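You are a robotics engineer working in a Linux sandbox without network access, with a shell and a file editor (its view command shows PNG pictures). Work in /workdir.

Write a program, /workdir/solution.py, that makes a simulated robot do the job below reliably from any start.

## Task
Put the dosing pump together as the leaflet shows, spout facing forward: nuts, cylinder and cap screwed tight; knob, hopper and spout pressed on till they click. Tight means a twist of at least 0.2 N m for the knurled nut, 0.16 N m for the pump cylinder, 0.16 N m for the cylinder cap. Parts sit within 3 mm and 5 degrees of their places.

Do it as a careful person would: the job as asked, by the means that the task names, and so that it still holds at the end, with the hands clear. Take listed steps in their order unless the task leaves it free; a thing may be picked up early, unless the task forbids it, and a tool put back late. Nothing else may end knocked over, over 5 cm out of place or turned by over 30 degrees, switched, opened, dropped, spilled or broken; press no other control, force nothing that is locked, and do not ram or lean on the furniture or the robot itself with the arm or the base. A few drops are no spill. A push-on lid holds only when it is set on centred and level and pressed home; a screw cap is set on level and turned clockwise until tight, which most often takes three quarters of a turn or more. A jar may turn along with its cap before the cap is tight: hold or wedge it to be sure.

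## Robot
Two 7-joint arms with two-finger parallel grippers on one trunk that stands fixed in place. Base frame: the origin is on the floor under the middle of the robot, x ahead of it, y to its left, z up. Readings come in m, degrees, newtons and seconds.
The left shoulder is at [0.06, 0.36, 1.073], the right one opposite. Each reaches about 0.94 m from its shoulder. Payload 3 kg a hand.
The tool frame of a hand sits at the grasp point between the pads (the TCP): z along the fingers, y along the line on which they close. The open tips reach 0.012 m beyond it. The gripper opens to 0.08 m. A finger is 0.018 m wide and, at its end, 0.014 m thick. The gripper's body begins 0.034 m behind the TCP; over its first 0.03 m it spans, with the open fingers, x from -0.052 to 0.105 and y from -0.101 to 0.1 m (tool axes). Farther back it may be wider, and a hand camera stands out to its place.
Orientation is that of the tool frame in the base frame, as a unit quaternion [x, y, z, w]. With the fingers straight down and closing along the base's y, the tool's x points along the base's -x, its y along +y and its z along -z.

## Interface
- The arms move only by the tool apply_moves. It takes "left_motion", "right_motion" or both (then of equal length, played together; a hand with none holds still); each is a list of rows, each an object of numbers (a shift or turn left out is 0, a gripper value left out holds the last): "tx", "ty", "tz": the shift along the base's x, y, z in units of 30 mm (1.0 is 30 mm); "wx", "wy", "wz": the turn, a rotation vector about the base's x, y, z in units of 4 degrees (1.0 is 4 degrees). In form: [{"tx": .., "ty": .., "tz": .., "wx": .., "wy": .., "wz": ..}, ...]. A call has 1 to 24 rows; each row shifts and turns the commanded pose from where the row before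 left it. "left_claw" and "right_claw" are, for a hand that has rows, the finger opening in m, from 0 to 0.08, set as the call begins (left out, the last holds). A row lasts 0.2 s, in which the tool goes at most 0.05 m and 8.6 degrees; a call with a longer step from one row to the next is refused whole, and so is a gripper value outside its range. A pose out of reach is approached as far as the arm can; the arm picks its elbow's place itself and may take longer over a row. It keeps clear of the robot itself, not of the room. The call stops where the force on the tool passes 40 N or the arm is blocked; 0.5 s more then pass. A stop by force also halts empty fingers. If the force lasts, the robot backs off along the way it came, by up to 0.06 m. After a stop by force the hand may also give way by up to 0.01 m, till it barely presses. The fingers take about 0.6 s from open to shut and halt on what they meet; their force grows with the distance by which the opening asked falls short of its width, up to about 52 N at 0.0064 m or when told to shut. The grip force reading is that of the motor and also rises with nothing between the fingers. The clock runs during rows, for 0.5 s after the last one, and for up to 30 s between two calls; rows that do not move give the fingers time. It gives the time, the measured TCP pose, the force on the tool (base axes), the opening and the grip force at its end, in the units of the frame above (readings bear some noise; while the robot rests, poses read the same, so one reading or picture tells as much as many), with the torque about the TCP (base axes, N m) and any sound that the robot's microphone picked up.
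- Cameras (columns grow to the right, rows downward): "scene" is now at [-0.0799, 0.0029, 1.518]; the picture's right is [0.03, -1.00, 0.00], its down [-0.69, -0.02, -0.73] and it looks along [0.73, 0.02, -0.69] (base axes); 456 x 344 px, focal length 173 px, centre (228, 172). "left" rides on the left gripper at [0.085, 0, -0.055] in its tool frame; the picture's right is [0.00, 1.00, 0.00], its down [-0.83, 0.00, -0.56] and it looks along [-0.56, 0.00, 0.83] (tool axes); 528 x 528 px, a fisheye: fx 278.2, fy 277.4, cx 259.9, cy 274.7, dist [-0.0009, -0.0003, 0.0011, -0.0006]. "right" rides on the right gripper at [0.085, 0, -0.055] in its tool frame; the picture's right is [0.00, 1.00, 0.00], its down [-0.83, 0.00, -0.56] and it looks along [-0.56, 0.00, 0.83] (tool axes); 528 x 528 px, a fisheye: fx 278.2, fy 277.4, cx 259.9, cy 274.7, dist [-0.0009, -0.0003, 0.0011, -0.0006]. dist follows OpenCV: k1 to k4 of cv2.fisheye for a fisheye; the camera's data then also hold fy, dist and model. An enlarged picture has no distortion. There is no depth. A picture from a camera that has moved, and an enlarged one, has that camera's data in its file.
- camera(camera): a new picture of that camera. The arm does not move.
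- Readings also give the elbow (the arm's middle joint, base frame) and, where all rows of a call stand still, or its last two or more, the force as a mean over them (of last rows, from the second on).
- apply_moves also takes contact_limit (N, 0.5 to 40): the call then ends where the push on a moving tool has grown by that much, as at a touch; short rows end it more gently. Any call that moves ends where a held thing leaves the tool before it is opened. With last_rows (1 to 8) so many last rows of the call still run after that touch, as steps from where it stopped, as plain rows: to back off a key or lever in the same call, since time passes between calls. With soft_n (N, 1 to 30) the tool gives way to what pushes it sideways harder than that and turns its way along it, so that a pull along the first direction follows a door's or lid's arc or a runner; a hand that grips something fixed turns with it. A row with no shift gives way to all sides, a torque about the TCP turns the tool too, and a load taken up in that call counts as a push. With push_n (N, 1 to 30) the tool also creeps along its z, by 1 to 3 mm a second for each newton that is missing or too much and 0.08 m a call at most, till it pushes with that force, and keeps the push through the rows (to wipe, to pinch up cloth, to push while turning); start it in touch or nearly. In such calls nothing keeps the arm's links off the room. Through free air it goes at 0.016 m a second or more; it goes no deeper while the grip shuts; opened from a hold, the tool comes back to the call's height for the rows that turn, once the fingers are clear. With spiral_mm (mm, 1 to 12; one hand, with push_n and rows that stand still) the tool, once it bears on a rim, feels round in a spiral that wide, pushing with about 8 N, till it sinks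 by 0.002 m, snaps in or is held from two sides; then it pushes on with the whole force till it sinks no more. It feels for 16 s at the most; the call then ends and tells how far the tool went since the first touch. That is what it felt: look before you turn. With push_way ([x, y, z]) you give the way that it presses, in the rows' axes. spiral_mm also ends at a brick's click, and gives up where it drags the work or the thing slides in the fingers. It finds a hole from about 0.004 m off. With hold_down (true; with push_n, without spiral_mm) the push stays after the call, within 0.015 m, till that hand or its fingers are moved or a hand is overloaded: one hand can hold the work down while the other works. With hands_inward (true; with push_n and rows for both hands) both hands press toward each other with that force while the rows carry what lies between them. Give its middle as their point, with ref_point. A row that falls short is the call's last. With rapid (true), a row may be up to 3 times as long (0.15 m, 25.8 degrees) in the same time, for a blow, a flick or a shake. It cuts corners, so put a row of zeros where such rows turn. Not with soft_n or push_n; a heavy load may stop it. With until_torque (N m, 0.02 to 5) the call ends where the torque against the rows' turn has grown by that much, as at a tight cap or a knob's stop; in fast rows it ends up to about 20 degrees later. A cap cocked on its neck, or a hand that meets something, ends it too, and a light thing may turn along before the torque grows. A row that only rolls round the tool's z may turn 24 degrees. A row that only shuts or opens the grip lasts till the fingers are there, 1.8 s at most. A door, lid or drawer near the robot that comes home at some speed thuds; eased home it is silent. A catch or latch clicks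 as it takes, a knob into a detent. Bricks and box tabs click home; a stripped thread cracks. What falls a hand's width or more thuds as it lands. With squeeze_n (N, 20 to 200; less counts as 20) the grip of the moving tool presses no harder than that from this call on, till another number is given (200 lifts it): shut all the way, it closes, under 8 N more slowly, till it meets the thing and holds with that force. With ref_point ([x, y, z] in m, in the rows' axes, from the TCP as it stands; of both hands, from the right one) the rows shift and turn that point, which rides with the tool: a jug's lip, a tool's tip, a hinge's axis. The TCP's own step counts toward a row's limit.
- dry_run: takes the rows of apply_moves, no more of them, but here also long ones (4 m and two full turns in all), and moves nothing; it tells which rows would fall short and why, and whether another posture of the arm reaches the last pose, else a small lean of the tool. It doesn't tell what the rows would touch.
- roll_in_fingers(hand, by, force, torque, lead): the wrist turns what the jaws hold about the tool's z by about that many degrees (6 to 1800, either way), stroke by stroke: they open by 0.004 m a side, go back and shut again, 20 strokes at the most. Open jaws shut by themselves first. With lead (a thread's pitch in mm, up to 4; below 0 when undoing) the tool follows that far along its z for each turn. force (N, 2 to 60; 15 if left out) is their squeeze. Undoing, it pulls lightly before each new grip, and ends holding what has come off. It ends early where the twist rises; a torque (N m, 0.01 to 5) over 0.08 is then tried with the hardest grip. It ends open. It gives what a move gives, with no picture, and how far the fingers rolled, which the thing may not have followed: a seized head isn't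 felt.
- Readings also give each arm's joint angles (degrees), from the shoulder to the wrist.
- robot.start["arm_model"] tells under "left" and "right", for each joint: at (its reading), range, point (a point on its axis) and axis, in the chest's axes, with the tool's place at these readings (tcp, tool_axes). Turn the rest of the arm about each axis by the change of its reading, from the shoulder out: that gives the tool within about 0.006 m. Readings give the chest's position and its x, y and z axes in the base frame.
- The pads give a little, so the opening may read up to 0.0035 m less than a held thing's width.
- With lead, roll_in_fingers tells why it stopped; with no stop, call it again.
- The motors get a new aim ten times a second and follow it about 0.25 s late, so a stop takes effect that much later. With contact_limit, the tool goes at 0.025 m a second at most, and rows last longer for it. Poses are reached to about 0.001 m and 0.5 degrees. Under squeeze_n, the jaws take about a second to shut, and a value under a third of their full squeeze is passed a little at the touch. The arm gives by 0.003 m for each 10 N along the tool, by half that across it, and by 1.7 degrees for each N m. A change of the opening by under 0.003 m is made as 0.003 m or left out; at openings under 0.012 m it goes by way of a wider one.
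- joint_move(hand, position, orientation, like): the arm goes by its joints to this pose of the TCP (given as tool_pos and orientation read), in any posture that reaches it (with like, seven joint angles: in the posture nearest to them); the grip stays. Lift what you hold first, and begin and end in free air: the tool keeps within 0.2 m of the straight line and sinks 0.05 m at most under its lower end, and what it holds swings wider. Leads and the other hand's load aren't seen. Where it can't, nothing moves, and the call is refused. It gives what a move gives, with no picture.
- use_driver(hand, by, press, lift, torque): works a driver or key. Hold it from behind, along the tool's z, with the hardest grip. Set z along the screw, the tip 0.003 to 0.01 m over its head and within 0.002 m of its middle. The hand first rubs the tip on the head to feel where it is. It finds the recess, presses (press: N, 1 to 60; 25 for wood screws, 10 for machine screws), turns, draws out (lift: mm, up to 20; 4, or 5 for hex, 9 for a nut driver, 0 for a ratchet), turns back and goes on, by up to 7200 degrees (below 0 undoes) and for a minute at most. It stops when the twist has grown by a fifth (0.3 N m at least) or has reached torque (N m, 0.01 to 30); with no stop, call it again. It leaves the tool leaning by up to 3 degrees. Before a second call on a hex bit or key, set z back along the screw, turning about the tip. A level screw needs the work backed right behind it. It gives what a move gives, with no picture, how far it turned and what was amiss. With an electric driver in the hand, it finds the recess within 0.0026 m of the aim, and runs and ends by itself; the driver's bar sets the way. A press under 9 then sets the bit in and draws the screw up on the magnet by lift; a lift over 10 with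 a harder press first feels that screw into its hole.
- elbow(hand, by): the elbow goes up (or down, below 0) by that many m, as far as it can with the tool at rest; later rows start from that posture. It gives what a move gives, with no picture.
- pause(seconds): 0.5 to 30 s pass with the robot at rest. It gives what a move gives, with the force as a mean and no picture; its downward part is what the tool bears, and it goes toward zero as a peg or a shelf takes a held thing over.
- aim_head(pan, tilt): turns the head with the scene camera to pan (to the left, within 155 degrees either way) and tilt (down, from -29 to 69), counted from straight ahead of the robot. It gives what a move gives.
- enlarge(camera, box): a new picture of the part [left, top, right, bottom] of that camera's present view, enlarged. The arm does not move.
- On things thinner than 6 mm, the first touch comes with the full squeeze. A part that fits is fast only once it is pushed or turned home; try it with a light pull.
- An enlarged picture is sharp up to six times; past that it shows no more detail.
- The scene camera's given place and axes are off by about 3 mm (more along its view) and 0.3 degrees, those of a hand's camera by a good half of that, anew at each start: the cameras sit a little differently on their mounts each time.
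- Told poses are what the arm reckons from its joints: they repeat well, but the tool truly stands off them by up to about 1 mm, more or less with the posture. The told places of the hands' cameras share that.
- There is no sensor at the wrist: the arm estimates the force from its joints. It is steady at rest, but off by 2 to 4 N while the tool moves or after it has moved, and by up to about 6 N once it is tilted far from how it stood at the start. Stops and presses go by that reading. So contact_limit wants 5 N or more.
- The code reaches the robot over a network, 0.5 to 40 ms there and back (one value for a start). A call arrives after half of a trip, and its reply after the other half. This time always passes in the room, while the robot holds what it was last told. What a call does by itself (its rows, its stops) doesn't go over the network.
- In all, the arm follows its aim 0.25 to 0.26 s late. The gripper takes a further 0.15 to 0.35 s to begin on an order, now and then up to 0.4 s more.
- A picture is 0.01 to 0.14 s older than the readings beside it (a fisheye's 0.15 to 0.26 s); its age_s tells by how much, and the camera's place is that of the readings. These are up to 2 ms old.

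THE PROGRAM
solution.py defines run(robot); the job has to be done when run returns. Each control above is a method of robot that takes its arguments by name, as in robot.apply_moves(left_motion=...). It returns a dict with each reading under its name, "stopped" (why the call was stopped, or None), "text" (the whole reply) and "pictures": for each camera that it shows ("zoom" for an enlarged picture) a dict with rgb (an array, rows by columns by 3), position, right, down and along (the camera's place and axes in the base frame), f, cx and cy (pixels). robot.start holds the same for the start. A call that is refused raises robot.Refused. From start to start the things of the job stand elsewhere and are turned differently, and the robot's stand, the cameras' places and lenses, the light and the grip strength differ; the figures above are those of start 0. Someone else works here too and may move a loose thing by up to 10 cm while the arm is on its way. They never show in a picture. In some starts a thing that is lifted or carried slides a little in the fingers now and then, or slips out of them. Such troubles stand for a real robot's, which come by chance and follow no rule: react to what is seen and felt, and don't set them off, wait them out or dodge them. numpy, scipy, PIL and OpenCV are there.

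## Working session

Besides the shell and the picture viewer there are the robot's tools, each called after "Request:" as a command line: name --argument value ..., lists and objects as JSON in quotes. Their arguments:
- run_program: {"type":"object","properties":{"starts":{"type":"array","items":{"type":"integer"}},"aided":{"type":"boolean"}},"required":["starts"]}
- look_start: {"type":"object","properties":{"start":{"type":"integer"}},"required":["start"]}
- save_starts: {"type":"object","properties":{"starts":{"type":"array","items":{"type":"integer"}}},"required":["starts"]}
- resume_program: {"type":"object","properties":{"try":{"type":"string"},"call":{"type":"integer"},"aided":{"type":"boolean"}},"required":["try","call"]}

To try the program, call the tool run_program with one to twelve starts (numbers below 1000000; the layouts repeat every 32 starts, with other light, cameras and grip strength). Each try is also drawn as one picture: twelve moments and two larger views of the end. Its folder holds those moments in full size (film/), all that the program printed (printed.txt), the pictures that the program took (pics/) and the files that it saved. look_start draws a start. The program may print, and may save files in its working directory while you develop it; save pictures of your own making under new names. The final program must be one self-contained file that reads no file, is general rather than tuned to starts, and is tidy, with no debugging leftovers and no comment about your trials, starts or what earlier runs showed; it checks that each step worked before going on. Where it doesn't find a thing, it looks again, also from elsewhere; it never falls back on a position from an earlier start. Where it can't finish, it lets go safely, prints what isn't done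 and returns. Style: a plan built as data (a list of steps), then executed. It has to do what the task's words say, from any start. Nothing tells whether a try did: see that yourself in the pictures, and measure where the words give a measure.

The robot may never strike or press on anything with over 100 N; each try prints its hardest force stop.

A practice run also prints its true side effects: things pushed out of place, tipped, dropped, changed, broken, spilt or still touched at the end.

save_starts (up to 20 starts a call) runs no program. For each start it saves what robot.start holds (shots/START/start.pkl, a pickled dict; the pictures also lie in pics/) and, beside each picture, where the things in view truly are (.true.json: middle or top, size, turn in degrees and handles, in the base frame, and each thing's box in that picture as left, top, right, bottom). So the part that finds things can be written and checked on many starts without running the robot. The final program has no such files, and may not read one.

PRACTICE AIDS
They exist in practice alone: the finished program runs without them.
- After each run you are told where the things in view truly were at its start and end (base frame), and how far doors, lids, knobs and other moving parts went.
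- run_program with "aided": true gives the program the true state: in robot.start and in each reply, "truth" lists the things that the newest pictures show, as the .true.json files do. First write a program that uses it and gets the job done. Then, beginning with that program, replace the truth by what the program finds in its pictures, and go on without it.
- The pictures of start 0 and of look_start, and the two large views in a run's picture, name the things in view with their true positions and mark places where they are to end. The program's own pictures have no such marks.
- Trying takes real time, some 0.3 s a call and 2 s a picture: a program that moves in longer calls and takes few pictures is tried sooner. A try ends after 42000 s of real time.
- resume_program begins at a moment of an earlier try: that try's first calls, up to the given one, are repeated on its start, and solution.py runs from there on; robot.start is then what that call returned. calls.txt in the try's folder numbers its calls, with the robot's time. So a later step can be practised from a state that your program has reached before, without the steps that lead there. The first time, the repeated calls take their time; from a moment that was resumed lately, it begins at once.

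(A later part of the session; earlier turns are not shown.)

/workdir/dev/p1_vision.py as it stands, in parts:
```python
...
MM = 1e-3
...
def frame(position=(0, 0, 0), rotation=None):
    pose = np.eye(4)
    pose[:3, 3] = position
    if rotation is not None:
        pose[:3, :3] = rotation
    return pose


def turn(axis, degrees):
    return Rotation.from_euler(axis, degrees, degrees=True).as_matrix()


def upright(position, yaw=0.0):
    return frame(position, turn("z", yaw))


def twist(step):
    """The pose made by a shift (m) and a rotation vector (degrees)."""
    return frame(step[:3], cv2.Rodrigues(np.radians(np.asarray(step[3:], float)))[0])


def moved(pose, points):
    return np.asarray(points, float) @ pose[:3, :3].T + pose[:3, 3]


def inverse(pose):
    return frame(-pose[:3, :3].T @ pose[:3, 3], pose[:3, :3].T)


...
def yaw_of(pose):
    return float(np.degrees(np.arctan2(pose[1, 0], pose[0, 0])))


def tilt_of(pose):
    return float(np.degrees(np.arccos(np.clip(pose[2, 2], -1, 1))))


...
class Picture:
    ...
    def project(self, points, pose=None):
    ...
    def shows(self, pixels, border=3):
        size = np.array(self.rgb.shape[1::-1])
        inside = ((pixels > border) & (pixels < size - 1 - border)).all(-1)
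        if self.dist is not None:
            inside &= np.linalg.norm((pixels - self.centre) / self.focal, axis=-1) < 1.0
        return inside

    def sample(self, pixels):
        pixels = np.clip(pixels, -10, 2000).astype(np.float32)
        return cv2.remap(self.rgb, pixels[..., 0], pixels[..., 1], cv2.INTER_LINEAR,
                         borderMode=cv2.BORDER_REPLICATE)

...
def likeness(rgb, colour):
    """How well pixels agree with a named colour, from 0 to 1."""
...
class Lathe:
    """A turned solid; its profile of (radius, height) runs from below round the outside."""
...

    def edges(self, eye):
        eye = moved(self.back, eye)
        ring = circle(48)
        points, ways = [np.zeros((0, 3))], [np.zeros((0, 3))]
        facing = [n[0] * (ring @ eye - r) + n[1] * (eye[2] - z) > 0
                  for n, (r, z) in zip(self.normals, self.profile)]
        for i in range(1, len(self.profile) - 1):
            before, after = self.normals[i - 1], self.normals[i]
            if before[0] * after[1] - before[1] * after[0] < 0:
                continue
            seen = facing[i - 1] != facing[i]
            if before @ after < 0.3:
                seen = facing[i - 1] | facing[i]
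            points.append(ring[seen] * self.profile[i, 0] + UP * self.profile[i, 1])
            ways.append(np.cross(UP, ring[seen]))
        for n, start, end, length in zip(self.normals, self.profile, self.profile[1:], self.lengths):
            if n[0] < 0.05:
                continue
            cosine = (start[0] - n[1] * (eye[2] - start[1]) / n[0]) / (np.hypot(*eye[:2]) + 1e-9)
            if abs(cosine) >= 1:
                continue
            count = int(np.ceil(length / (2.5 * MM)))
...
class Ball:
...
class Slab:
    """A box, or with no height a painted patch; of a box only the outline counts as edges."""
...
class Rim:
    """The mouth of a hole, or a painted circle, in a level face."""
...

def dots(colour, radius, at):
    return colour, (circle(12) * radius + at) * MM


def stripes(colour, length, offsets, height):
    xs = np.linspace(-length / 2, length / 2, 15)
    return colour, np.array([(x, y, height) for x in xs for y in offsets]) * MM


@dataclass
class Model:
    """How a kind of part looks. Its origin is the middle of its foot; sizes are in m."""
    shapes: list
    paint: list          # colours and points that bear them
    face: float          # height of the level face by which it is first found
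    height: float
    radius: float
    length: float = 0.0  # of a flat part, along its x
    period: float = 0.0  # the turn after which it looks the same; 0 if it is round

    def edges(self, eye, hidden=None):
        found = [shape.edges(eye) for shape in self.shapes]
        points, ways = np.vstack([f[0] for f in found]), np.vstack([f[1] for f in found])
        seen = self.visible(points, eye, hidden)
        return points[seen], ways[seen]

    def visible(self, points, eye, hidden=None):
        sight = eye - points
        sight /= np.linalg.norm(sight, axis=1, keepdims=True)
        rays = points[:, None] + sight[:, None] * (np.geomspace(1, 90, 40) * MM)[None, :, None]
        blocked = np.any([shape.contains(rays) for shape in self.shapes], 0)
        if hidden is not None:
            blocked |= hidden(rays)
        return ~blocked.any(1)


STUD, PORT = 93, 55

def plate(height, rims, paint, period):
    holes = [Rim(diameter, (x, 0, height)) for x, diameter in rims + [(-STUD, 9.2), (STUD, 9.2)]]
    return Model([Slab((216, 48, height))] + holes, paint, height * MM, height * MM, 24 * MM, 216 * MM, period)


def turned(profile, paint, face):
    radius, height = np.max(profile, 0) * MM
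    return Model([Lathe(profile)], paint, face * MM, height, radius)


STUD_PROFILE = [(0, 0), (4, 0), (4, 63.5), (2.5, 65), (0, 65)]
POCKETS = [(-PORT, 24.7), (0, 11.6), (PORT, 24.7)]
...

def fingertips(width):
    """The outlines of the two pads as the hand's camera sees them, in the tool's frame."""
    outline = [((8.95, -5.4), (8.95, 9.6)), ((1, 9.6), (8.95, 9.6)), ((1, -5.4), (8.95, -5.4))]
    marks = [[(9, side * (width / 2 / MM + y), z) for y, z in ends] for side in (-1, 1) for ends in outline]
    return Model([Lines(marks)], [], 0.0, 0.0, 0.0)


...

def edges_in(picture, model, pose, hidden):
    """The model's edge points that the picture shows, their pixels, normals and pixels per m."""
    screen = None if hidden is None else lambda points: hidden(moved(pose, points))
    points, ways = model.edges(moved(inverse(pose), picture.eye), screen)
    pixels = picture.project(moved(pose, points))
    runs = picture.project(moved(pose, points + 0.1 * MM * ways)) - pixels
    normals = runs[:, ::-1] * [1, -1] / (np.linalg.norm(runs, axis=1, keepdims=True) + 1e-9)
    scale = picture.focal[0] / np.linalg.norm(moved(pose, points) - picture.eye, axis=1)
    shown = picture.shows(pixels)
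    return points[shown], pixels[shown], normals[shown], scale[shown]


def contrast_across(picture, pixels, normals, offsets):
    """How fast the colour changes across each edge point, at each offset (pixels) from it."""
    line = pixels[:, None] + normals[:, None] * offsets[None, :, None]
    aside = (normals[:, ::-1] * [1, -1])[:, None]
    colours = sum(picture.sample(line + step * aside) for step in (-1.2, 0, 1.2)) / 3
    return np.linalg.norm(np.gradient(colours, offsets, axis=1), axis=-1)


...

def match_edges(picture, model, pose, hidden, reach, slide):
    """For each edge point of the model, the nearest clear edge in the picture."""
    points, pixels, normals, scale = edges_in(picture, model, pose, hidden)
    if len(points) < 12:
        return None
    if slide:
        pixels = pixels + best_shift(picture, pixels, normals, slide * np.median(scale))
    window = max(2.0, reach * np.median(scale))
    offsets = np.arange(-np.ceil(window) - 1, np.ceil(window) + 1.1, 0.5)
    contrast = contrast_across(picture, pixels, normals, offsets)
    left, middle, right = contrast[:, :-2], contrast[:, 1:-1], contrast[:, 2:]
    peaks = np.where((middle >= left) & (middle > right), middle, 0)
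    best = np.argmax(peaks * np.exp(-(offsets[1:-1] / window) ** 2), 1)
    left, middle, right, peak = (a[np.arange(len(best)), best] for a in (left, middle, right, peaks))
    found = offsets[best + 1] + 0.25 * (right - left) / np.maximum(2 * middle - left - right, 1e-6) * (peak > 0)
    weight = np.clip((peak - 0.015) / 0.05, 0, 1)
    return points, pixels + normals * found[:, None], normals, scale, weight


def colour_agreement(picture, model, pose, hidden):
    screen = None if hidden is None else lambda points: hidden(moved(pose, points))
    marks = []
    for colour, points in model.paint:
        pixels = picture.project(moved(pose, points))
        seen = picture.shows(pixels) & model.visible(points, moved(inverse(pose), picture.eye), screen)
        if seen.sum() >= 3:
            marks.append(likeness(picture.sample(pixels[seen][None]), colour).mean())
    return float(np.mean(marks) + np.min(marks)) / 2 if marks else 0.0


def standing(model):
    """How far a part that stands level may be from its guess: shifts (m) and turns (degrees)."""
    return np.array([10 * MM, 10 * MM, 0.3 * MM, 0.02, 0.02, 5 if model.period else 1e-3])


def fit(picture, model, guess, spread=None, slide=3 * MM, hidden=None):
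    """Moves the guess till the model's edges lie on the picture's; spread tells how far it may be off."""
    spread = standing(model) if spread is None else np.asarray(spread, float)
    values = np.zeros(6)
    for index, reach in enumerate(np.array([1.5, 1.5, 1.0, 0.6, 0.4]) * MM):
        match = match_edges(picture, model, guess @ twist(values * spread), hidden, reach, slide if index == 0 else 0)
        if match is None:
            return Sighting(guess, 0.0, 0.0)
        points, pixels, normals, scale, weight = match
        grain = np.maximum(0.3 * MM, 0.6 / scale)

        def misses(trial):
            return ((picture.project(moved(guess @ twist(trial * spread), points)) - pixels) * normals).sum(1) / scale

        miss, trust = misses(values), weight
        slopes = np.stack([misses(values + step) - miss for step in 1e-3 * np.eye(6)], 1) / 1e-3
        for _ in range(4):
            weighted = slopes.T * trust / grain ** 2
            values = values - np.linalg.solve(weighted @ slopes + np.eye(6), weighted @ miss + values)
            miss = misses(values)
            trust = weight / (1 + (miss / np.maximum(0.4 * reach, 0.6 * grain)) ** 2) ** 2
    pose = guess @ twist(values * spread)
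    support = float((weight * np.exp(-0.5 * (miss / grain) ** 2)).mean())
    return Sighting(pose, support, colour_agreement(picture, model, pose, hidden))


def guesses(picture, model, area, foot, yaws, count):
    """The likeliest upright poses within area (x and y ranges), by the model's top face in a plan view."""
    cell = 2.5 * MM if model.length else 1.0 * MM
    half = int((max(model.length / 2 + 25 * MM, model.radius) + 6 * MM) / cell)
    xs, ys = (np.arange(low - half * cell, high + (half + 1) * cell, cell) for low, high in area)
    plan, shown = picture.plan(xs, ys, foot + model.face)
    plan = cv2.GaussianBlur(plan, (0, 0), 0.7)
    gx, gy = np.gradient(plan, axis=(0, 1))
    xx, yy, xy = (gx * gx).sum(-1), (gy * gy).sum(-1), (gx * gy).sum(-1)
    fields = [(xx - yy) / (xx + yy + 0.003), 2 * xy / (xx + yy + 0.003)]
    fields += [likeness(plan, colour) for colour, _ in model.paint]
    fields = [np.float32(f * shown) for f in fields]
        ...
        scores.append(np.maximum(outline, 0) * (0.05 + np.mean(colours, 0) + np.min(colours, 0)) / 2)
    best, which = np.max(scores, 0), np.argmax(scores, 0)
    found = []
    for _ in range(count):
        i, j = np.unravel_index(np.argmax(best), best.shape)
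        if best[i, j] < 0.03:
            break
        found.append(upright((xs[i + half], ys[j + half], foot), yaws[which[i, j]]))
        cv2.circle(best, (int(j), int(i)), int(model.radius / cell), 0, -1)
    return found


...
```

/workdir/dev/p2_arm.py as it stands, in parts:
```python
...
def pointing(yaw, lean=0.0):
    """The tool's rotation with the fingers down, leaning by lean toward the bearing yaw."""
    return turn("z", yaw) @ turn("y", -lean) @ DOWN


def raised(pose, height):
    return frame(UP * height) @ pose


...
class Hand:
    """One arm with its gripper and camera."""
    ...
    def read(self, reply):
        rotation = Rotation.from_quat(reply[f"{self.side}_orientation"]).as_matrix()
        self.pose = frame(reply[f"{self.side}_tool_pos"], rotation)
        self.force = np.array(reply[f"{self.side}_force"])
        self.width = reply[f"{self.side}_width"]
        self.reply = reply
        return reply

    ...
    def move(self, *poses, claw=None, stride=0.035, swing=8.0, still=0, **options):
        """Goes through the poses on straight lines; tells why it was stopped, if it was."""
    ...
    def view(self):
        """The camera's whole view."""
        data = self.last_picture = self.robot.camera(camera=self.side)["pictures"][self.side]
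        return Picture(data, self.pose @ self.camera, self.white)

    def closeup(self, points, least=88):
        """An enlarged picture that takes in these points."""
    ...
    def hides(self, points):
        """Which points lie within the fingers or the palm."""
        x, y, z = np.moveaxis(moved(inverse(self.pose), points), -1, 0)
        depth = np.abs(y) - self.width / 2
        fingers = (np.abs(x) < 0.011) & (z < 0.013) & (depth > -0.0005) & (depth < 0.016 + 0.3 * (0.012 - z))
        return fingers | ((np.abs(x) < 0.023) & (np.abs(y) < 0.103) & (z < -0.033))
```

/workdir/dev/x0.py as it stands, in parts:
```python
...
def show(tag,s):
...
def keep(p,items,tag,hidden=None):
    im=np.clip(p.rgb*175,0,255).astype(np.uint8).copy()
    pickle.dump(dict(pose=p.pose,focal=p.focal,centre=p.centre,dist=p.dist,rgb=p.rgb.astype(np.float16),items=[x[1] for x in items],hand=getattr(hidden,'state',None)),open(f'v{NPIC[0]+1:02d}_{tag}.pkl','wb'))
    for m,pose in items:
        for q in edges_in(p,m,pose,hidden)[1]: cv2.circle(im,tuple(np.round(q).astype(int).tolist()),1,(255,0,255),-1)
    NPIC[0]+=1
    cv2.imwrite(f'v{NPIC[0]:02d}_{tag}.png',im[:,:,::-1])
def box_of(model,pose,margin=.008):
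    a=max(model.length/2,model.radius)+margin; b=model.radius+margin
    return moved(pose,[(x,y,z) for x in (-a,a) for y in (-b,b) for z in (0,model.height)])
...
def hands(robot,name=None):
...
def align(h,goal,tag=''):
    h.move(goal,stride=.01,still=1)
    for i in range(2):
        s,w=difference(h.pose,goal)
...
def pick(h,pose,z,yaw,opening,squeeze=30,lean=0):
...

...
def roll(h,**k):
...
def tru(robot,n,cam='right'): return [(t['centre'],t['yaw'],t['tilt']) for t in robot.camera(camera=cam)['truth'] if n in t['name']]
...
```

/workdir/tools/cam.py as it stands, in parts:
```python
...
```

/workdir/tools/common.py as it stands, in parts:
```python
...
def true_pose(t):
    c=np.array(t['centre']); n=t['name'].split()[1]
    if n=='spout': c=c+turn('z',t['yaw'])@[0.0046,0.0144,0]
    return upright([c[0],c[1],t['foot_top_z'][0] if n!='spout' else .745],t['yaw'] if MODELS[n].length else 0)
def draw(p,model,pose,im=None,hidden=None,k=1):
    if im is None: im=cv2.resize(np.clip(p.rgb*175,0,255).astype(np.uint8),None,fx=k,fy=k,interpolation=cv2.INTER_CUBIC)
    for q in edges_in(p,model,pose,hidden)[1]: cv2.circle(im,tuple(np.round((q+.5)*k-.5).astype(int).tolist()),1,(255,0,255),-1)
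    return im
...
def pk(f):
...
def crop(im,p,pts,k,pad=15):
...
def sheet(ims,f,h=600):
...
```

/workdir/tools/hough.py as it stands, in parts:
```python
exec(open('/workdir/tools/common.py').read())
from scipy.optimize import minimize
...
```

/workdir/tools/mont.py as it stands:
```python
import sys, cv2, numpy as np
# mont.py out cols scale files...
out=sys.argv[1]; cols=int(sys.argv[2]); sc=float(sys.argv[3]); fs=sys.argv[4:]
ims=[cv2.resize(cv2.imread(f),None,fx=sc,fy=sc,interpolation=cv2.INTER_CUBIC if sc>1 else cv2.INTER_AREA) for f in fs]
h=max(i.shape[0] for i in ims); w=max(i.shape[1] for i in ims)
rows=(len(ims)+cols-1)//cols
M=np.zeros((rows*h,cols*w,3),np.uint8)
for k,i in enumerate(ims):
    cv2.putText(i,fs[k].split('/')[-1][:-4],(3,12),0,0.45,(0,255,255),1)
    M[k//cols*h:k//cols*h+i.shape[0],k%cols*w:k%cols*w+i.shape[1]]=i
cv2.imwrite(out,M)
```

```bash
cd /workdir && cp dev/p1_vision.py dev/p1_old.py && python - <<'E'
s=open('dev/p1_vision.py').read()
old=s[s.index("            seen = facing[i - 1] != facing[i]\n"):s.index("            points.append(ring[seen]")]
s=s.replace(old,"            seen = facing[i - 1] | facing[i]\n")
# placed shapes
s=s.replace('''def dots(colour, radius, at):''','''class Placed:
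    """A shape, or a whole model, at a pose."""

    def __init__(self, shape, pose):
        self.shape, self.pose, self.back = shape, pose, inverse(pose)

    def contains(self, points):
        return self.shape.contains(moved(self.back, points))

    def edges(self, eye):
        points, ways = self.shape.edges(moved(self.back, eye))
        return moved(self.pose, points), ways @ self.pose[:3, :3].T


def dots(colour, radius, at):''')
old=s[s.index("    def edges(self, eye, hidden=None):"):s.index("STUD, PORT = 93, 55")]
s=s.replace(old,'''    def edges(self, eye):
        found = [shape.edges(eye) for shape in self.shapes]
        return np.vstack([f[0] for f in found]), np.vstack([f[1] for f in found])

    def contains(self, points):
        inside = np.zeros(points.shape[:-1], bool)
        near = (points[..., 2] > 0) & (points[..., 2] < self.height) & (np.abs(points[..., 1]) < self.breadth)
        near &= np.abs(points[..., 0]) < max(self.length / 2, self.breadth)
        if near.any():
            inside[near] = np.any([shape.contains(points[near]) for shape in self.shapes], 0)
        return inside


''')
s=s.replace('''    radius: float
    length: float = 0.0  # of a flat part, along its x
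''','''    breadth: float       # how far it reaches from its x axis
    length: float = 0.0  # of a flat part, along its x
''')
old=s[s.index("STUD_PROFILE ="):s.index("def fingertips(width)")]
s=s.replace(old,'''STUD_PROFILE = [(0, 0), (4, 0), (4, 64), (3, 65), (0, 65)]
POCKETS = [(-PORT, 24.6), (0, 11.6), (PORT, 24.6)]
MODELS = {
    "stand": Model([Slab((240, 120, 14))] + [Slab((42, 22, 0), (u, -43.5, 14)) for u in (-PORT, PORT)]
                   + [Lathe(STUD_PROFILE, (u, 0, 14)) for u in (-STUD, STUD)],
                   [stripes("teal", 220, (-20, 20, 50), 14), dots("green", 9, (-PORT, -44, 14)),
                    dots("orange", 9, (PORT, -44, 14))], 14 * MM, 79 * MM, 60 * MM, 240 * MM, 360),
    "block": plate(30, POCKETS, [stripes("white", 200, (-18, 18), 30)], 180),
    "gasket": plate(3, POCKETS, [stripes("scarlet", 200, (-18, 18), 3)], 180),
    "cover": plate(20, [(-PORT, 36), (-PORT, 18.2), (-PORT, 16.4), (0, 24.4), (PORT, 32), (PORT, 14.2), (PORT, 12.4)],
                   [stripes("grey", 200, (-21, 21), 20), dots("green", 14, (-PORT, 0, 20)),
                    dots("orange", 12, (PORT, 0, 20))], 360),
    "seat": turned([(0, 0), (10.5, 0), (12, 1.5), (11.8, 23.8), (9.7, 24), (8.5, 22.8), (8.5, 6), (0, 6)],
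                   [dots("blue", 10.5, (0, 0, 24))], 24),
    "ball": Model([Ball(8)], [dots("grey", 3, (0, 0, 16)), dots("navy", 11.5, (0, 0, 6))], 8 * MM, 16 * MM, 8 * MM),
    "nut": turned([(0, 0), (9, 0), (9, 5), (12.3, 5), (13.7, 6.5), (13.7, 16.5), (12.3, 18), (4.3, 18), (4.3, 1), (0, 1)],
                  [dots("brass", 9, (0, 0, 18))], 18),
    "cylinder": turned([(0, 10), (17, 10), (16.8, 75.8), (14.4, 76), (12.9, 74.5), (12.9, 14), (0, 14)],
                       [dots("black", 6, (0, 0, 76)), dots("grey", 15.5, (0, 0, 76))], 76,
                       *[Rim(34.2, (0, 0, z)) for z in range(25, 60, 8)]),
    "piston": turned([(0, 0), (11.5, 0), (12.5, 1), (12.5, 16), (5, 16), (4.8, 91.8), (3.5, 92), (3.5, 99), (2.5, 100),
                      (0, 100)], [dots("white", 9, (0, 0, 16))], 16),
    "cap": turned([(0, 0), (20.8, 0), (20.7, 15.9), (5.6, 16), (5.6, 1), (0, 1)], [dots("black", 13, (0, 0, 16))], 16),
    "knob": turned([(0, 0), (13, 0), (13, 18), (9, 22), (0, 22)],
                   [dots("red", 6, (0, 0, 22)), dots("red", 13.2, (0, 0, 13))], 20),
    "hopper": turned([(0, 10), (11, 10), (11, 34), (28, 60), (28, 92), (26, 92), (26, 61), (0, 35)],
                     [dots("green", 18, (0, 0, 92))], 92),
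    "spout": Model([Lathe([(0, 10), (10, 10), (10, 42), (8, 44), (0, 44)]),
                    Lathe([(3.2, 10), (3.2, 41)], (0, 0, 35.5), turn("x", 90))],
                   [dots("orange", 5, (0, 0, 44)), dots("orange", 1, (0, 0, 44))], 43 * MM, 44 * MM, 10 * MM, 0, 360),
}


''')
s=s.replace('''def turned(profile, paint, face):
    radius, height = np.max(profile, 0) * MM
    return Model([Lathe(profile)], paint, face * MM, height, radius)''','''def turned(profile, paint, face, *marks):
    radius, height = np.max(profile, 0) * MM
    return Model([Lathe(profile), *marks], paint, face * MM, height, radius)''')
old=s[s.index("def edges_in("):s.index("def contrast_across")]
s=s.replace(old,'''def in_sight(picture, model, pose, points, hidden):
    """Which of the model's points the picture shows, with neither the model nor anything else before them."""
    shown = picture.shows(picture.project(moved(pose, points)))
    sight = moved(inverse(pose), picture.eye) - points[shown]
    sight /= np.linalg.norm(sight, axis=1, keepdims=True)
    rays = points[shown, None] + sight[:, None] * SIGHT_STEPS[None, :, None]
    blocked = model.contains(rays)
    if hidden is not None:
        blocked |= hidden(moved(pose, rays))
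    shown[shown] = ~blocked.any(1)
    return shown


def outline(picture, model, pose, hidden):
    """The points of the model's edges that the picture shows, and the way each edge runs there."""
    points, ways = model.edges(moved(inverse(pose), picture.eye))
    shown = in_sight(picture, model, pose, points, hidden)
    return points[shown], ways[shown]


def edges_in(picture, pose, points, ways):
    """The pixels of edge points, the edges' normals there and the pixels per m."""
    pixels = picture.project(moved(pose, points))
    runs = picture.project(moved(pose, points + 0.1 * MM * ways)) - pixels
    normals = runs[:, ::-1] * [1, -1] / (np.linalg.norm(runs, axis=1, keepdims=True) + 1e-9)
    return pixels, normals, picture.focal[0] / np.linalg.norm(moved(pose, points) - picture.eye, axis=1)


''')
s=s.replace('''@dataclass
class Sighting:''','''SIGHT_STEPS = np.r_[1:12:1.0, 12:40:2.0, 40:150:4.0] * MM


@dataclass
class Sighting:''')
old=s[s.index("def match_edges("):s.index("    if slide:\n")]
s=s.replace(old,'''def match_edges(picture, pose, points, ways, reach, slide):
    """For each edge point of a model, the nearest clear edge in the picture."""
    pixels, normals, scale = edges_in(picture, pose, points, ways)
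''')
s=s.replace("    return points, pixels + normals * found[:, None], normals, scale, weight","    return pixels + normals * found[:, None], normals, scale, weight")
old=s[s.index("def colour_agreement("):s.index("    return float(np.mean(marks)")]
s=s.replace(old,'''def colour_agreement(picture, model, pose, hidden):
    marks = []
    for colour, points in model.paint:
        points = points[in_sight(picture, model, pose, points, hidden)]
        if len(points) >= 3:
            marks.append(likeness(picture.sample(picture.project(moved(pose, points))[None]), colour).mean())
''')
s=s.replace("return np.array([10 * MM, 10 * MM, 0.3 * MM, 0.02, 0.02, 5 if model.period else 1e-3])","return np.array([10 * MM, 10 * MM, (0.3 if model.length else 0.03) * MM, 0.02, 0.02, 5 if model.period else 1e-3])")
old=s[s.index("        match = match_edges("):s.index("        grain = ")]
s=s.replace(old,'''        pose = guess @ twist(values * spread)
        if index < 2:
            points, ways = outline(picture, model, pose, hidden)
            if len(points) < 12:
                return Sighting(guess, 0.0, 0.0)
        pixels, normals, scale, weight = match_edges(picture, pose, points, ways, reach, slide if index == 0 else 0)
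''')
s=s.replace("max(model.length / 2 + 25 * MM, model.radius)","max(model.length / 2 + 25 * MM, model.breadth)").replace("int(model.radius / cell)","int(model.breadth / cell)")
open('dev/p1_vision.py','w').write(s)
s=open('tools/common.py').read()
s=s.replace("edges_in(p,model,pose,hidden)[1]","p.project(moved(pose,outline(p,model,pose,hidden)[0]))").replace("[0.0046,0.0144,0]","[0,0.020,0]").replace("t['yaw'] if MODELS[n].length else 0","t['yaw'] if MODELS[n].period else 0")
open('tools/common.py','w').write(s)
s=open('dev/x0.py').read()
s=s.replace("edges_in(p,m,pose,hidden)[1]","p.project(moved(pose,outline(p,m,pose,hidden)[0]))").replace("model.radius","model.breadth")
open('dev/x0.py','w').write(s)
E
grep -n "def guesses" -A45 dev/p1_vision.py | head -5
cat > /tmp/a.py <<'E'
exec(open('/workdir/tools/common.py').read())
np.set_printoptions(precision=4)
ims=[]
def T(f,kind,pose=None,spread=None,hid=None):
    p,d=pk(f); m=MODELS[kind]; pose=d['items'][0] if pose is None else pose
    h=None
    if d['hand'] is not None:
        H=Hand.__new__(Hand); H.pose,H.width=d['hand']; h=H.hides
    if hid: h=(lambda a:lambda q:hid(q)|(a(q) if a else False))(h)
    t=time.time(); s=fit(p,m,pose,spread=spread,slide=.004,hidden=h)
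    print(f[-14:],kind,s.pose[:3,3],'yaw %.1f tilt %.1f sup %.2f col %.2f  %.2fs'%(yaw_of(s.pose),tilt_of(s.pose),s.support,s.colour,time.time()-t))
    ims.append(draw(p,m,s.pose,hidden=h,k=1)); return s
T('data/r026/v07_spout.pkl','spout',upright([.79,-.341,.745],5),[.01,.01,.00003,1,1,5])
T('data/r026/v08_spout.pkl','spout',upright([.79,-.341,.745],5),[.01,.01,.00003,1,1,5])
cap=Placed(MODELS['cap'],upright([.6165,.06,.864]))
T('data/r026/v03_rod.pkl','piston',upright([.617,.06,.812]),hid=lambda q:q[...,2]<.881)
T('data/r026/v01_knob.pkl','knob')
s=T('data/r026/v02_held.pkl','knob',upright([.617,.061,.9315]),[.002,.0005,.00003,.2,.2,.001])
T('data/r026/v02_held.pkl','knob',s.pose,[.002,.0005,.003,.2,.2,.001])
T('data/r024/v02_cyl.pkl','cylinder',upright([.617,.06,.797]))
T('data/r024/v05_cyl.pkl','cylinder',upright([.617,.06,.797]))
T('data/r024/v03_piston.pkl','piston')
T('data/r024/v06_cap.pkl','cap')
cv2.imwrite('/tmp/m.png',cv2.resize(np.vstack([np.hstack(ims[:5]),np.hstack(ims[5:10])]),None,fx=.7,fy=.7,interpolation=cv2.INTER_AREA)[:,:,::-1])
E
python /tmp/a.py
```

```text
492:def guesses(picture, model, area, foot, yaws, count):
493-    """The likeliest upright poses within area (x and y ranges), by the model's top face in a plan view."""
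494-    cell = 2.5 * MM if model.length else 1.0 * MM
495-    half = int((max(model.length / 2 + 25 * MM, model.breadth) + 6 * MM) / cell)
496-    xs, ys = (np.arange(low - half * cell, high + (half + 1) * cell, cell) for low, high in area)
/v07_spout.pkl spout [ 0.7903 -0.3403  0.745 ] yaw 8.3 tilt 1.4 sup 0.86 col 1.00  0.03s
/v08_spout.pkl spout [ 0.7904 -0.3398  0.745 ] yaw 5.3 tilt 1.1 sup 0.77 col 0.96  0.02s
26/v03_rod.pkl piston [0.6161 0.0602 0.812 ] yaw -0.0 tilt 0.0 sup 0.81 col 0.00  0.02s
6/v01_knob.pkl knob [ 0.7857 -0.2695  0.7448] yaw -0.0 tilt 0.0 sup 0.91 col 0.64  0.01s
6/v02_held.pkl knob [0.617  0.0611 0.9315] yaw 0.0 tilt 0.0 sup 0.90 col 0.93  0.01s
6/v02_held.pkl knob [0.6173 0.0611 0.9313] yaw -0.0 tilt 0.1 sup 0.90 col 0.93  0.02s
24/v02_cyl.pkl cylinder [0.6165 0.0596 0.797 ] yaw -0.0 tilt 0.0 sup 0.81 col 1.00  0.04s
24/v05_cyl.pkl cylinder [0.6163 0.0607 0.797 ] yaw 0.0 tilt 0.0 sup 0.73 col 0.57  0.04s
v03_piston.pkl piston [ 0.8517 -0.2603  0.7449] yaw 0.0 tilt 0.0 sup 0.81 col 1.00  0.03s
24/v06_cap.pkl cap [ 0.7743 -0.1937  0.7451] yaw -0.0 tilt 0.0 sup 0.84 col 0.77  0.01s
```

View /tmp/m.png

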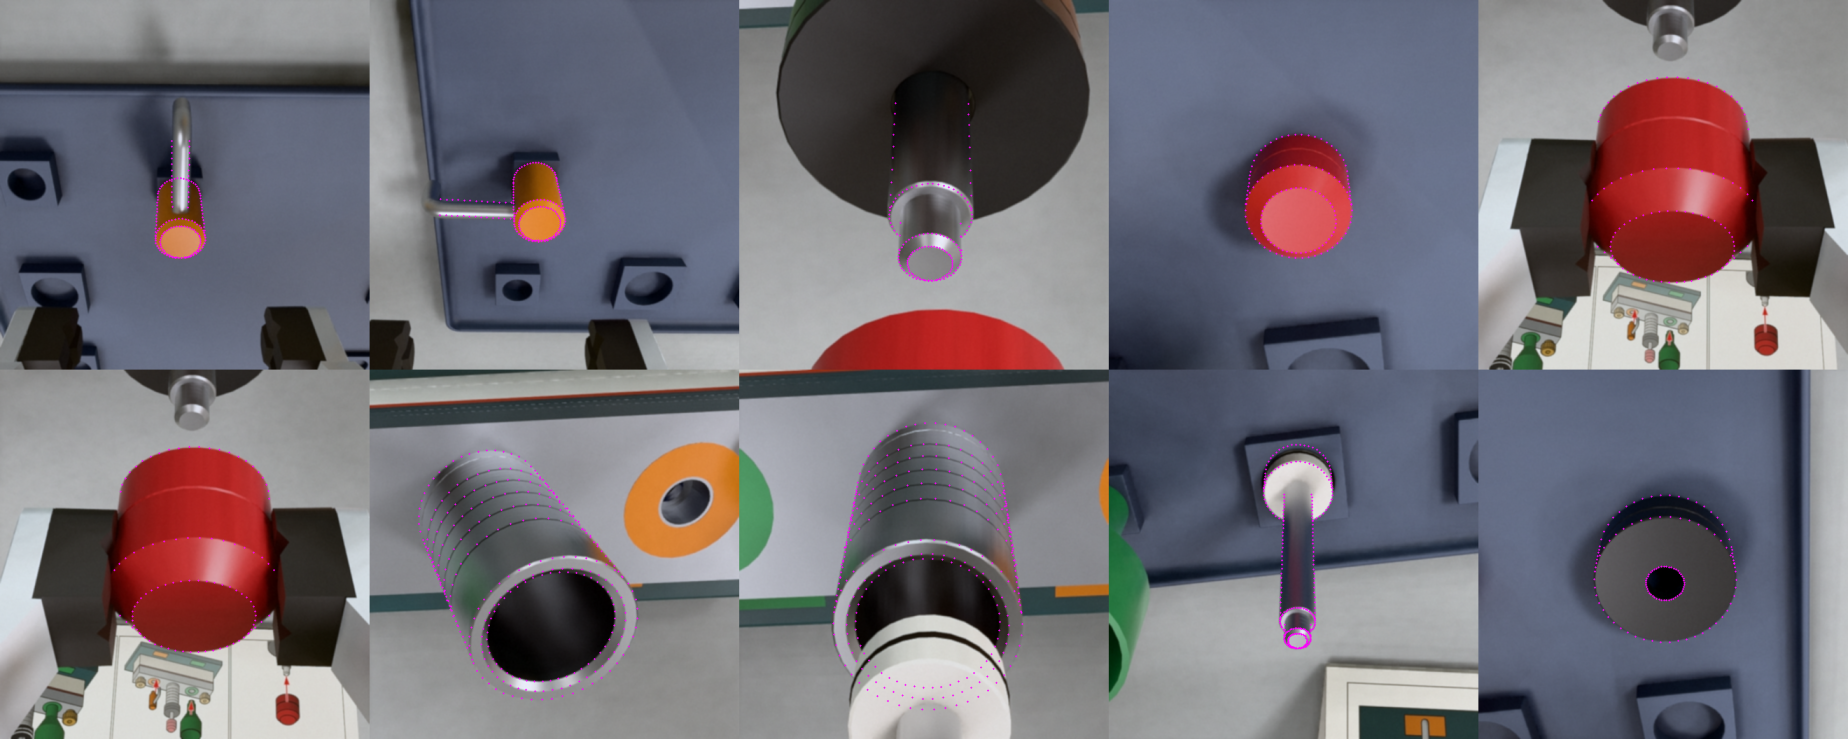

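```bash
cd /workdir && cat > /tmp/a.py <<'E'
exec(open('/workdir/tools/common.py').read())
for z in (35,36,37,38):
  for r in (3,3.5):
    m=Model([Lathe([(0, 10), (10, 10), (10, 42), (8, 44), (0, 44)]),Lathe([(r, 10), (r, 41)], (0, 0, z), turn("x", 90))],[],.043,.044,.01,0,360)
    out=[]
    for f in ('v07','v08'):
        p,d=pk(f'data/r026/{f}_spout.pkl'); s=fit(p,m,upright([.79,-.341,.745],7),[.01,.01,.00003,1,1,5]); out.append('%.1f %.2f'%(yaw_of(s.pose),s.support))
    print(z,r,out)
E
python /tmp/a.py
cat > dev/x13.py <<'E'
def full(h,tag):
    print(tag,h.pose[:3,3],'F',h.force,'|',' / '.join(l for l in h.reply['text'].split('\n') if not l.startswith(('t:','left_','right_','left joints','right joints','chest','head'))),[k for k in h.reply if not k.startswith(('left','right','chest','head'))],h.reply['right_elbow'])
def press(R,robot,name):
    for i in range(8):
        R.move(raised(R.aim,-.003),stride=.003); full(R,' press')
        if R.reply['stopped'] or 'click' in R.reply['text']: break
    print(tru(robot,name))
def run(robot):
    S,L,R=hands(robot,'s10'); c=S['cover']; m=MODELS['spout']
    R.move(raised(R.aim,.13),frame([.6198,.0045,.98],pointing(90)),frame([.6198,.0045,.92],pointing(90)),claw=.075)
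    align(R,frame([.6198,.0045,.882],pointing(90)))
    R.move(claw=0,still=2,squeeze_n=200); R.move(raised(R.aim,-.005),contact_limit=8); full(R,'touch')
    press(R,robot,'hopper')
    R.move(raised(R.pose,.008),stride=.003); full(R,'pull'); print(tru(robot,'hopper'))
    R.move(claw=.075,still=1); R.aim=R.pose.copy(); R.move(raised(R.aim,.09))
    R.move(frame([.79,-.34,.98],pointing(53)),frame([.79,-.34,.83],pointing(53)),claw=.04,still=1)
    p=R.closeup(box_of(m,upright([.79,-.34,.745]),.035)); s=fit(p,m,upright([.79,-.34,.745],8),[.01,.01,.00003,1,1,5],hidden=R.hides); show('spout',s); keep(p,[(m,s.pose)],'spout',R.hides)
    grip=pick(R,upright(s.pose[:3,3],yaw_of(s.pose)),.786,yaw_of(s.pose)+45,.04,200)
    goal=upright((c@frame([.055,0,.010]))[:3,3],yaw_of(c))
    R.move(raised(R.aim,.2),raised(goal,.19)@inverse(grip),raised(goal,.03)@inverse(grip),still=1)
    p=R.closeup(box_of(m,R.pose@grip,.03)); s=fit(p,m,R.pose@grip,[.001,.001,.00003,.5,.5,3],hidden=R.hides); show('held',s); keep(p,[(m,s.pose)],'held',R.hides); grip=inverse(R.pose)@s.pose
    k=Placed(m,s.pose); hid=lambda q:R.hides(q)|k.contains(q)
    p=R.closeup(box_of(m,goal,.02)); s=fit(p,MODELS['cover'],c,[.003,.003,.00003,.02,.02,.5],hidden=hid); show('cov',s); keep(p,[(MODELS['cover'],s.pose)],'cov',hid)
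    goal=upright((s.pose@frame([.055,0,.010]))[:3,3],yaw_of(c))
    align(R,raised(goal,.013)@inverse(grip))
    R.move(raised(R.aim,-.018),contact_limit=8,stride=.003); full(R,'enter'); print((R.pose@grip)[:3,3],tru(robot,'spout'))
    press(R,robot,'spout')
    R.move(claw=.035,still=1); R.aim=R.pose.copy(); R.move(raised(R.aim,.04),still=1); keep(R.view(),[],'done')
    R.move(raised(R.aim,.08),frame([.6168,.0598,.96],pointing(90)),claw=.055); align(R,frame([.6168,.0598,.8875],pointing(90)))
    roll(R,by=90,force=15,torque=.25,lead=1.5); print(tru(robot,'cap'))
    R.move(raised(R.aim,.09))
E
tools/mk.sh dev/p1_vision.py dev/p2_arm.py dev/x0.py dev/x13.py; cat tools/mk.sh
```

```text
35 3 ['8.2 0.88', '6.1 0.80']
35 3.5 ['7.5 0.84', '7.5 0.79']
36 3 ['8.3 0.87', '8.4 0.77']
36 3.5 ['7.5 0.83', '9.5 0.75']
37 3 ['8.4 0.88', '6.9 0.78']
37 3.5 ['7.5 0.82', '8.3 0.77']
38 3 ['8.5 0.88', '5.3 0.76']
38 3.5 ['7.5 0.82', '7.1 0.77']
#!/bin/bash
# mk.sh files... -> solution.py
cat "$@" > /workdir/solution.py
```

```bash
cd /workdir && sed -i 's/Lathe(\[(3.2, 10), (3.2, 41)\], (0, 0, 35.5)/Lathe([(3.3, 10), (3.3, 41)], (0, 0, 36)/' dev/p1_vision.py && python - <<'E'
s=open('dev/x13.py').read()
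s=s.replace("    grip=pick(R,upright(s.pose[:3,3],yaw_of(s.pose)),.786,yaw_of(s.pose)+45,.04,200)\n","    sp=upright((s.pose@frame([0,0,.035]))[:3,3]*[1,1,0]+[0,0,.745],yaw_of(s.pose)); off=frame(turn('z',yaw_of(sp)+45)@[.0055,0,0])@sp\n    pick(R,off,.786,yaw_of(sp)+45,.04,200); grip=inverse(R.pose)@sp\n")
open('dev/x13.py','w').write(s)
E
tools/mk.sh dev/p1_vision.py dev/p2_arm.py dev/x0.py dev/x13.py; python -c "import ast;ast.parse(open('/workdir/solution.py').read())"
```

```text
(no output)
```

Request:
resume_program --try "026_start0" --call 401 --aided true

```text
start 0: the program ran to its end; ended at 1016 s after 52 calls; force stops 1, the hardest at 43 N; side effects: pump knob on the floor; picture: runs/027_start0/film.png
truly, at the start (base frame, m): pump stand middle [0.694, 0.069, 0.78], turned 60.0 degrees; valve block middle [0.712, 0.459, 0.76], turned 16.0 degrees; pump gasket middle [0.734, 0.382, 0.758], turned 16.0 degrees; valve cover middle [0.757, 0.304, 0.755], turned 16.0 degrees; valve seat middle [0.71, -0.204, 0.757], turned -82.0 degrees; valve ball middle [0.645, -0.212, 0.753], turned -82.0 degrees; valve seat middle [0.72, -0.279, 0.757], turned -82.0 degrees; valve ball middle [0.655, -0.288, 0.753], turned -82.0 degrees; pump piston middle [0.851, -0.261, 0.795], turned -82.0 degrees; knurled nut middle [0.665, -0.363, 0.754], turned -82.0 degrees; knurled nut middle [0.73, -0.354, 0.754], turned -82.0 degrees; pump cylinder middle [0.841, -0.186, 0.783], turned -82.0 degrees; cylinder cap middle [0.775, -0.195, 0.753], turned -82.0 degrees; piston knob middle [0.785, -0.27, 0.756], turned -82.0 degrees; pump hopper middle [0.861, -0.337, 0.791], turned -82.0 degrees; pump spout middle [0.793, -0.361, 0.767], turned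 8.0 degrees
truly, at the end (base frame, m): pump stand middle [0.616, 0.059, 0.78], turned 93.0 degrees; valve block middle [0.617, 0.059, 0.769], turned -87.0 degrees; pump gasket middle [0.617, 0.059, 0.785], turned -87.0 degrees; valve cover middle [0.617, 0.06, 0.797], turned 93.0 degrees; valve seat middle [0.615, 0.114, 0.778], turned -77.0 degrees; pump piston middle [0.616, 0.059, 0.862], turned -85.0 degrees; knurled nut middle [0.621, -0.034, 0.816], turned -97.0 degrees; knurled nut middle [0.612, 0.152, 0.816], turned -85.0 degrees; pump cylinder middle [0.617, 0.06, 0.835], turned -81.0 degrees; cylinder cap middle [0.617, 0.06, 0.872], turned -84.0 degrees; piston knob middle [0.508, -0.078, 0.013], turned 122.0 degrees; pump hopper middle [0.619, 0.005, 0.843], turned 9.0 degrees; pump spout middle [0.634, 0.117, 0.819], turned 96.0 degrees; first dosing pump tray middle [0.734, 0.382, 0.748], turned -74.0 degrees; gift box middle [0.59, 0.79, 0.885], turned 0.0 degrees; second dosing pump tray middle [0.753, -0.274, 0.747], turned -83.0 degrees
  -0.34   0.745] yaw 6.13 tilt 1.19 sup 0.76 col 0.97
down p [ 0.7947 -0.3366  0.7935] e [1.3, -0.1, 7.5] F [0.2, 2.2, 0.4] w 0.0403 stops so far: 1, the hardest at 43 N
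shut p [ 0.7947 -0.3366  0.7935] e [1.3, -0.1, 7.5] F [0.2, 2.2, 0.1] w 0.0185 stops so far: 1, the hardest at 43 N
held at [0.6144 0.1155 0.834 ] yaw 90.56 tilt 1.04 sup 0.55 col 1.00
cov at [0.6169 0.0594 0.7872] yaw 92.43 tilt 0.10 sup 0.66 col 0.79
 aligned [-0.4  0.5  6.7] [-0.2 -0.2 -0.3]
enter [0.611  0.1181 0.8474] F [-1.2  2.6  0.6] | stops so far: 1, the hardest at 43 N ['stopped', 'text', 't', 'stops so far', 'truth', 'pictures'] [0.314, -0.217, 1.2191]
[0.6148 0.115  0.7989] [([0.635, 0.116, 0.82], 96.0, 2)]
 press [0.6111 0.1182 0.8463] F [-1.6  1.7  1.9] | stops so far: 1, the hardest at 43 N ['stopped', 'text', 't', 'stops so far', 'truth', 'pictures'] [0.3152, -0.2158, 1.2189]
 press [0.6112 0.1183 0.8461] F [-3.5  0.5  8.2] | stops so far: 1, the hardest at 43 N ['stopped', 'text', 't', 'stops so far', 'truth', 'pictures'] [0.3152, -0.2158, 1.2189]
 press [0.6113 0.1185 0.846 ] F [-5.6 -0.7 14. ] | stops so far: 1, the hardest at 43 N ['stopped', 'text', 't', 'stops so far', 'truth', 'pictures'] [0.315, -0.2162, 1.2182]
 press [0.6111 0.1187 0.8459] F [-5.3 -1.6 16.9] | stops so far: 1, the hardest at 43 N ['stopped', 'text', 't', 'stops so far', 'truth', 'pictures'] [0.3139, -0.2161, 1.2189]
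 press [0.61   0.1184 0.8449] F [-9.1 -7.2 23.1] | heard: snap / stops so far: 1, the hardest at 43 N ['stopped', 'text', 't', 'heard', 'stops so far', 'truth', 'pictures'] [0.3139, -0.2161, 1.2189]
 press [0.6101 0.1184 0.8449] F [-7.8 -5.7 26.5] | stops so far: 1, the hardest at 43 N ['stopped', 'text', 't', 'stops so far', 'truth', 'pictures'] [0.3139, -0.2161, 1.2189]
 press [0.6101 0.1185 0.8448] F [-9.6 -7.7 31.7] | stops so far: 1, the hardest at 43 N ['stopped', 'text', 't', 'stops so far', 'truth', 'pictures'] [0.314, -0.2149, 1.2179]
 press [0.6103 0.1182 0.8411] F [-12.6  -7.9  31. ] | stops so far: 1, the hardest at 43 N ['stopped', 'text', 't', 'stops so far', 'truth', 'pictures'] [0.3148, -0.215, 1.216]
[([0.634, 0.117, 0.819], 96.0, 0)]
 aligned [ 0.9 -0.3 -9.3] [0.8 0.2 0.3]
roll {'by': 90, 'force': 15, 'torque': 0.25, 'lead': 1.5} dt 12.6 [0.617  0.0587 0.8783] yaw 90 w 0.0618 [-0.1  0.5 -1. ] ['stops so far: 1, the hardest at 43 N', 'fingers rolled: 0.0', 'strokes: 2', 'stopped: the twist at the wrist rose to the torque asked for']
[([0.617, 0.06, 0.872], -84.0, 0)]
```

```bash
cd /workdir; head -18 runs/027_start0/printed.txt | sed "s/\['stopped'.*\] \[/[/" | cut -c1-330; mkdir -p data/r027; cp runs/027_start0/v* data/r027; python tools/mont.py /tmp/m.png 4 0.85 data/r027/*.png
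```

```text
 aligned [-0.5 -0.7  0.4] [ 0.2 -0.2  0.2]
touch [0.6195 0.004  0.8824] F [-0.7  2.4  0.4] | stopped in row 1 (right hand): the force on the tool changed by as much as was asked; the commanded pose now lies on the row's line, as far along as the tool got [0.2848, -0.2621, 1.288]
 press [0.6198 0.0041 0.8822] F [-1.4  1.5  5.5] |  [0.285, -0.261, 1.2879]
 press [0.62   0.0043 0.8822] F [-4.4 -0.4 11.3] |  [0.2859, -0.261, 1.2871]
 press [0.6199 0.0044 0.8821] F [-4.6 -2.7 15.3] |  [0.2859, -0.261, 1.2871]
 press [0.62   0.0044 0.882 ] F [-6.2 -1.8 21.3] |  [0.2859, -0.261, 1.2871]
 press [0.6201 0.0046 0.8819] F [-7.4 -2.  26.9] |  [0.286, -0.2611, 1.2861]
 press [0.6197 0.0041 0.8811] F [-10.3  -5.1  29.6] | heard: snap [0.286, -0.2611, 1.287]
 press [0.6197 0.0041 0.8811] F [-4.1  0.1  2.8] | stops so far: 1, the hardest at 43 N / stopped in row 2 (right hand): the force on the tool passed its limit at 43 N (the readings are from after the stop); the commanded pose is now the measured one [0.286, -0.2619, 1.2879]
[([0.619, 0.005, 0.843], 9.0, 0)]
pull [0.6197 0.0041 0.8811] F [ -1.4   3.  -17.3] | stops so far: 1, the hardest at 43 N [0.286, -0.2619, 1.2879]
[([0.619, 0.005, 0.843], 9.0, 0)]
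spout at [ 0.79  -0.34   0.745] yaw 6.13 tilt 1.19 sup 0.76 col 0.97
down p [ 0.7947 -0.3366  0.7935] e [1.3, -0.1, 7.5] F [0.2, 2.2, 0.4] w 0.0403 stops so far: 1, the hardest at 43 N
shut p [ 0.7947 -0.3366  0.7935] e [1.3, -0.1, 7.5] F [0.2, 2.2, 0.1] w 0.0185 stops so far: 1, the hardest at 43 N
held at [0.6144 0.1155 0.834 ] yaw 90.56 tilt 1.04 sup 0.55 col 1.00
cov at [0.6169 0.0594 0.7872] yaw 92.43 tilt 0.10 sup 0.66 col 0.79
 aligned [-0.4  0.5  6.7] [-0.2 -0.2 -0.3]
```

View /tmp/m.png

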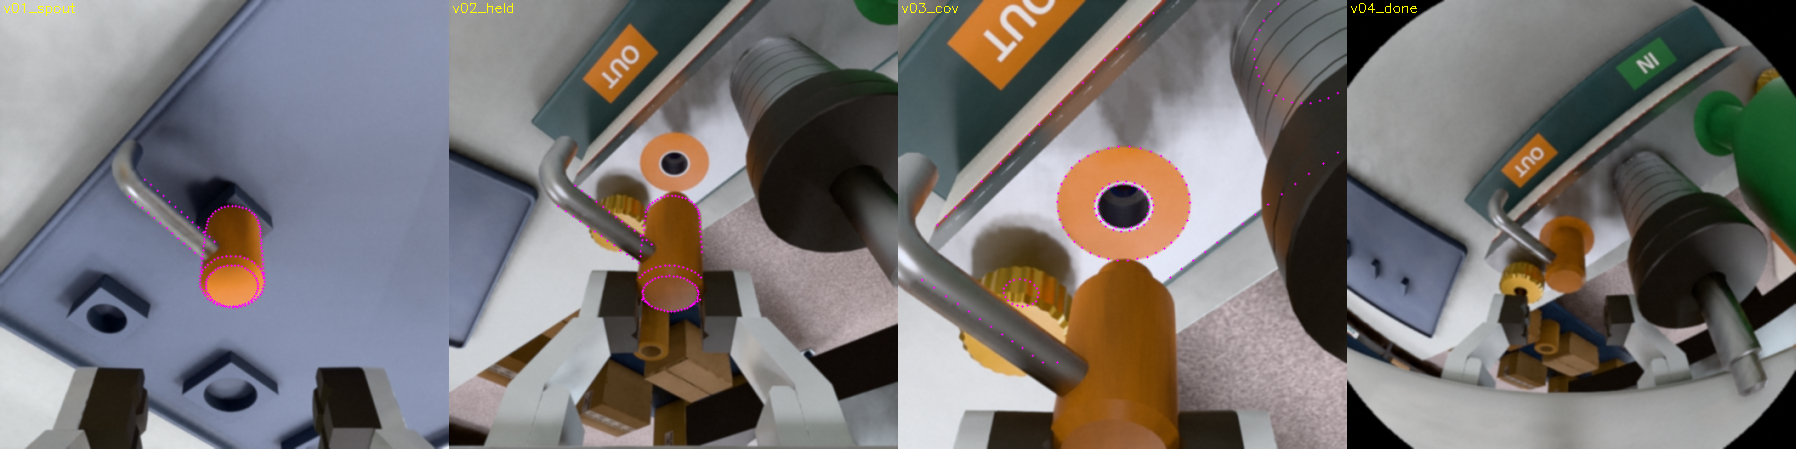

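```bash
cd /workdir
cat > /tmp/a.py <<'E'
exec(open('/workdir/tools/common.py').read())
P=[(pk(f),y) for f,y in (('data/r026/v07_spout.pkl',8),('data/r026/v08_spout.pkl',8),('data/r027/v01_spout.pkl',8),('data/r027/v02_held.pkl',94),('data/r027/v03_cov.pkl',94))]
held=P[3][0][1]['items'][0]
for z in (35,36,37,38,39):
  for r in (3,3.5):
    m=Model([Lathe([(0, 10), (10, 10), (10, 42), (8, 44), (0, 44)]),Lathe([(r, 10), (r, 38)], (0, 0, z), turn("x", 90))],[],.043,.044,.01,0,360)
    out=[]
    for (p,d),y in P:
        g=upright([.79,-.34,.745],y) if y==8 else upright(held[:3,3],y)
        s=fit(p,m,g,[.01,.01,.00003,1,1,5]); out.append('%5.1f %.2f'%(yaw_of(s.pose)-y,s.support))
    print(z,r,out)
ims=[]
m=Model([Lathe([(0, 10), (10, 10), (10, 42), (8, 44), (0, 44)]),Lathe([(3, 10), (3, 38)], (0, 0, 38), turn("x", 90))],[],.043,.044,.01,0,360)
for (p,d),y in P[1:]:
    g=upright([.79,-.34,.745],y) if y==8 else upright(held[:3,3],y)
    s=fit(p,m,g,[.01,.01,.00003,1,1,.01]); ims.append(crop(draw(p,m,s.pose,k=3),p,moved(s.pose,[(0,0,.01),(0,0.01,.044),(0,-.05,.04),(.01,0,.044),(-.01,0,.044)]),3))
sheet(ims,'/tmp/m.png',420)
E
python /tmp/a.py
```

```text
35 3 ['  0.2 0.89', ' -1.9 0.81', '  0.9 0.77', ' -1.1 0.63', ' -1.0 0.65']
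35 3.5 [' -0.5 0.83', ' -2.9 0.75', ' -1.0 0.77', ' -0.6 0.70', ' -0.6 0.72']
36 3 ['  0.3 0.89', '  0.4 0.77', ' -0.4 0.77', '  3.4 0.62', ' -2.3 0.64']
36 3.5 [' -0.5 0.82', '  1.5 0.75', ' -2.2 0.75', ' -2.4 0.65', ' -2.2 0.67']
37 3 ['  0.4 0.88', ' -1.0 0.78', ' -1.5 0.77', '  2.3 0.62', '  0.4 0.36']
37 3.5 [' -0.5 0.82', '  0.3 0.76', '  0.3 0.75', '  3.0 0.62', ' -1.7 0.37']
38 3 ['  0.4 0.88', '  4.3 0.73', ' -2.8 0.76', '  0.8 0.63', '  0.8 0.57']
38 3.5 [' -0.5 0.82', ' -1.0 0.77', ' -0.8 0.75', ' -0.5 0.62', '  1.5 0.57']
39 3 ['  0.5 0.87', '  3.5 0.74', '  0.2 0.71', '  3.6 0.62', ' -0.2 0.57']
39 3.5 [' -0.5 0.82', '  4.2 0.73', ' -1.8 0.73', '  0.3 0.61', '  0.7 0.56']
```

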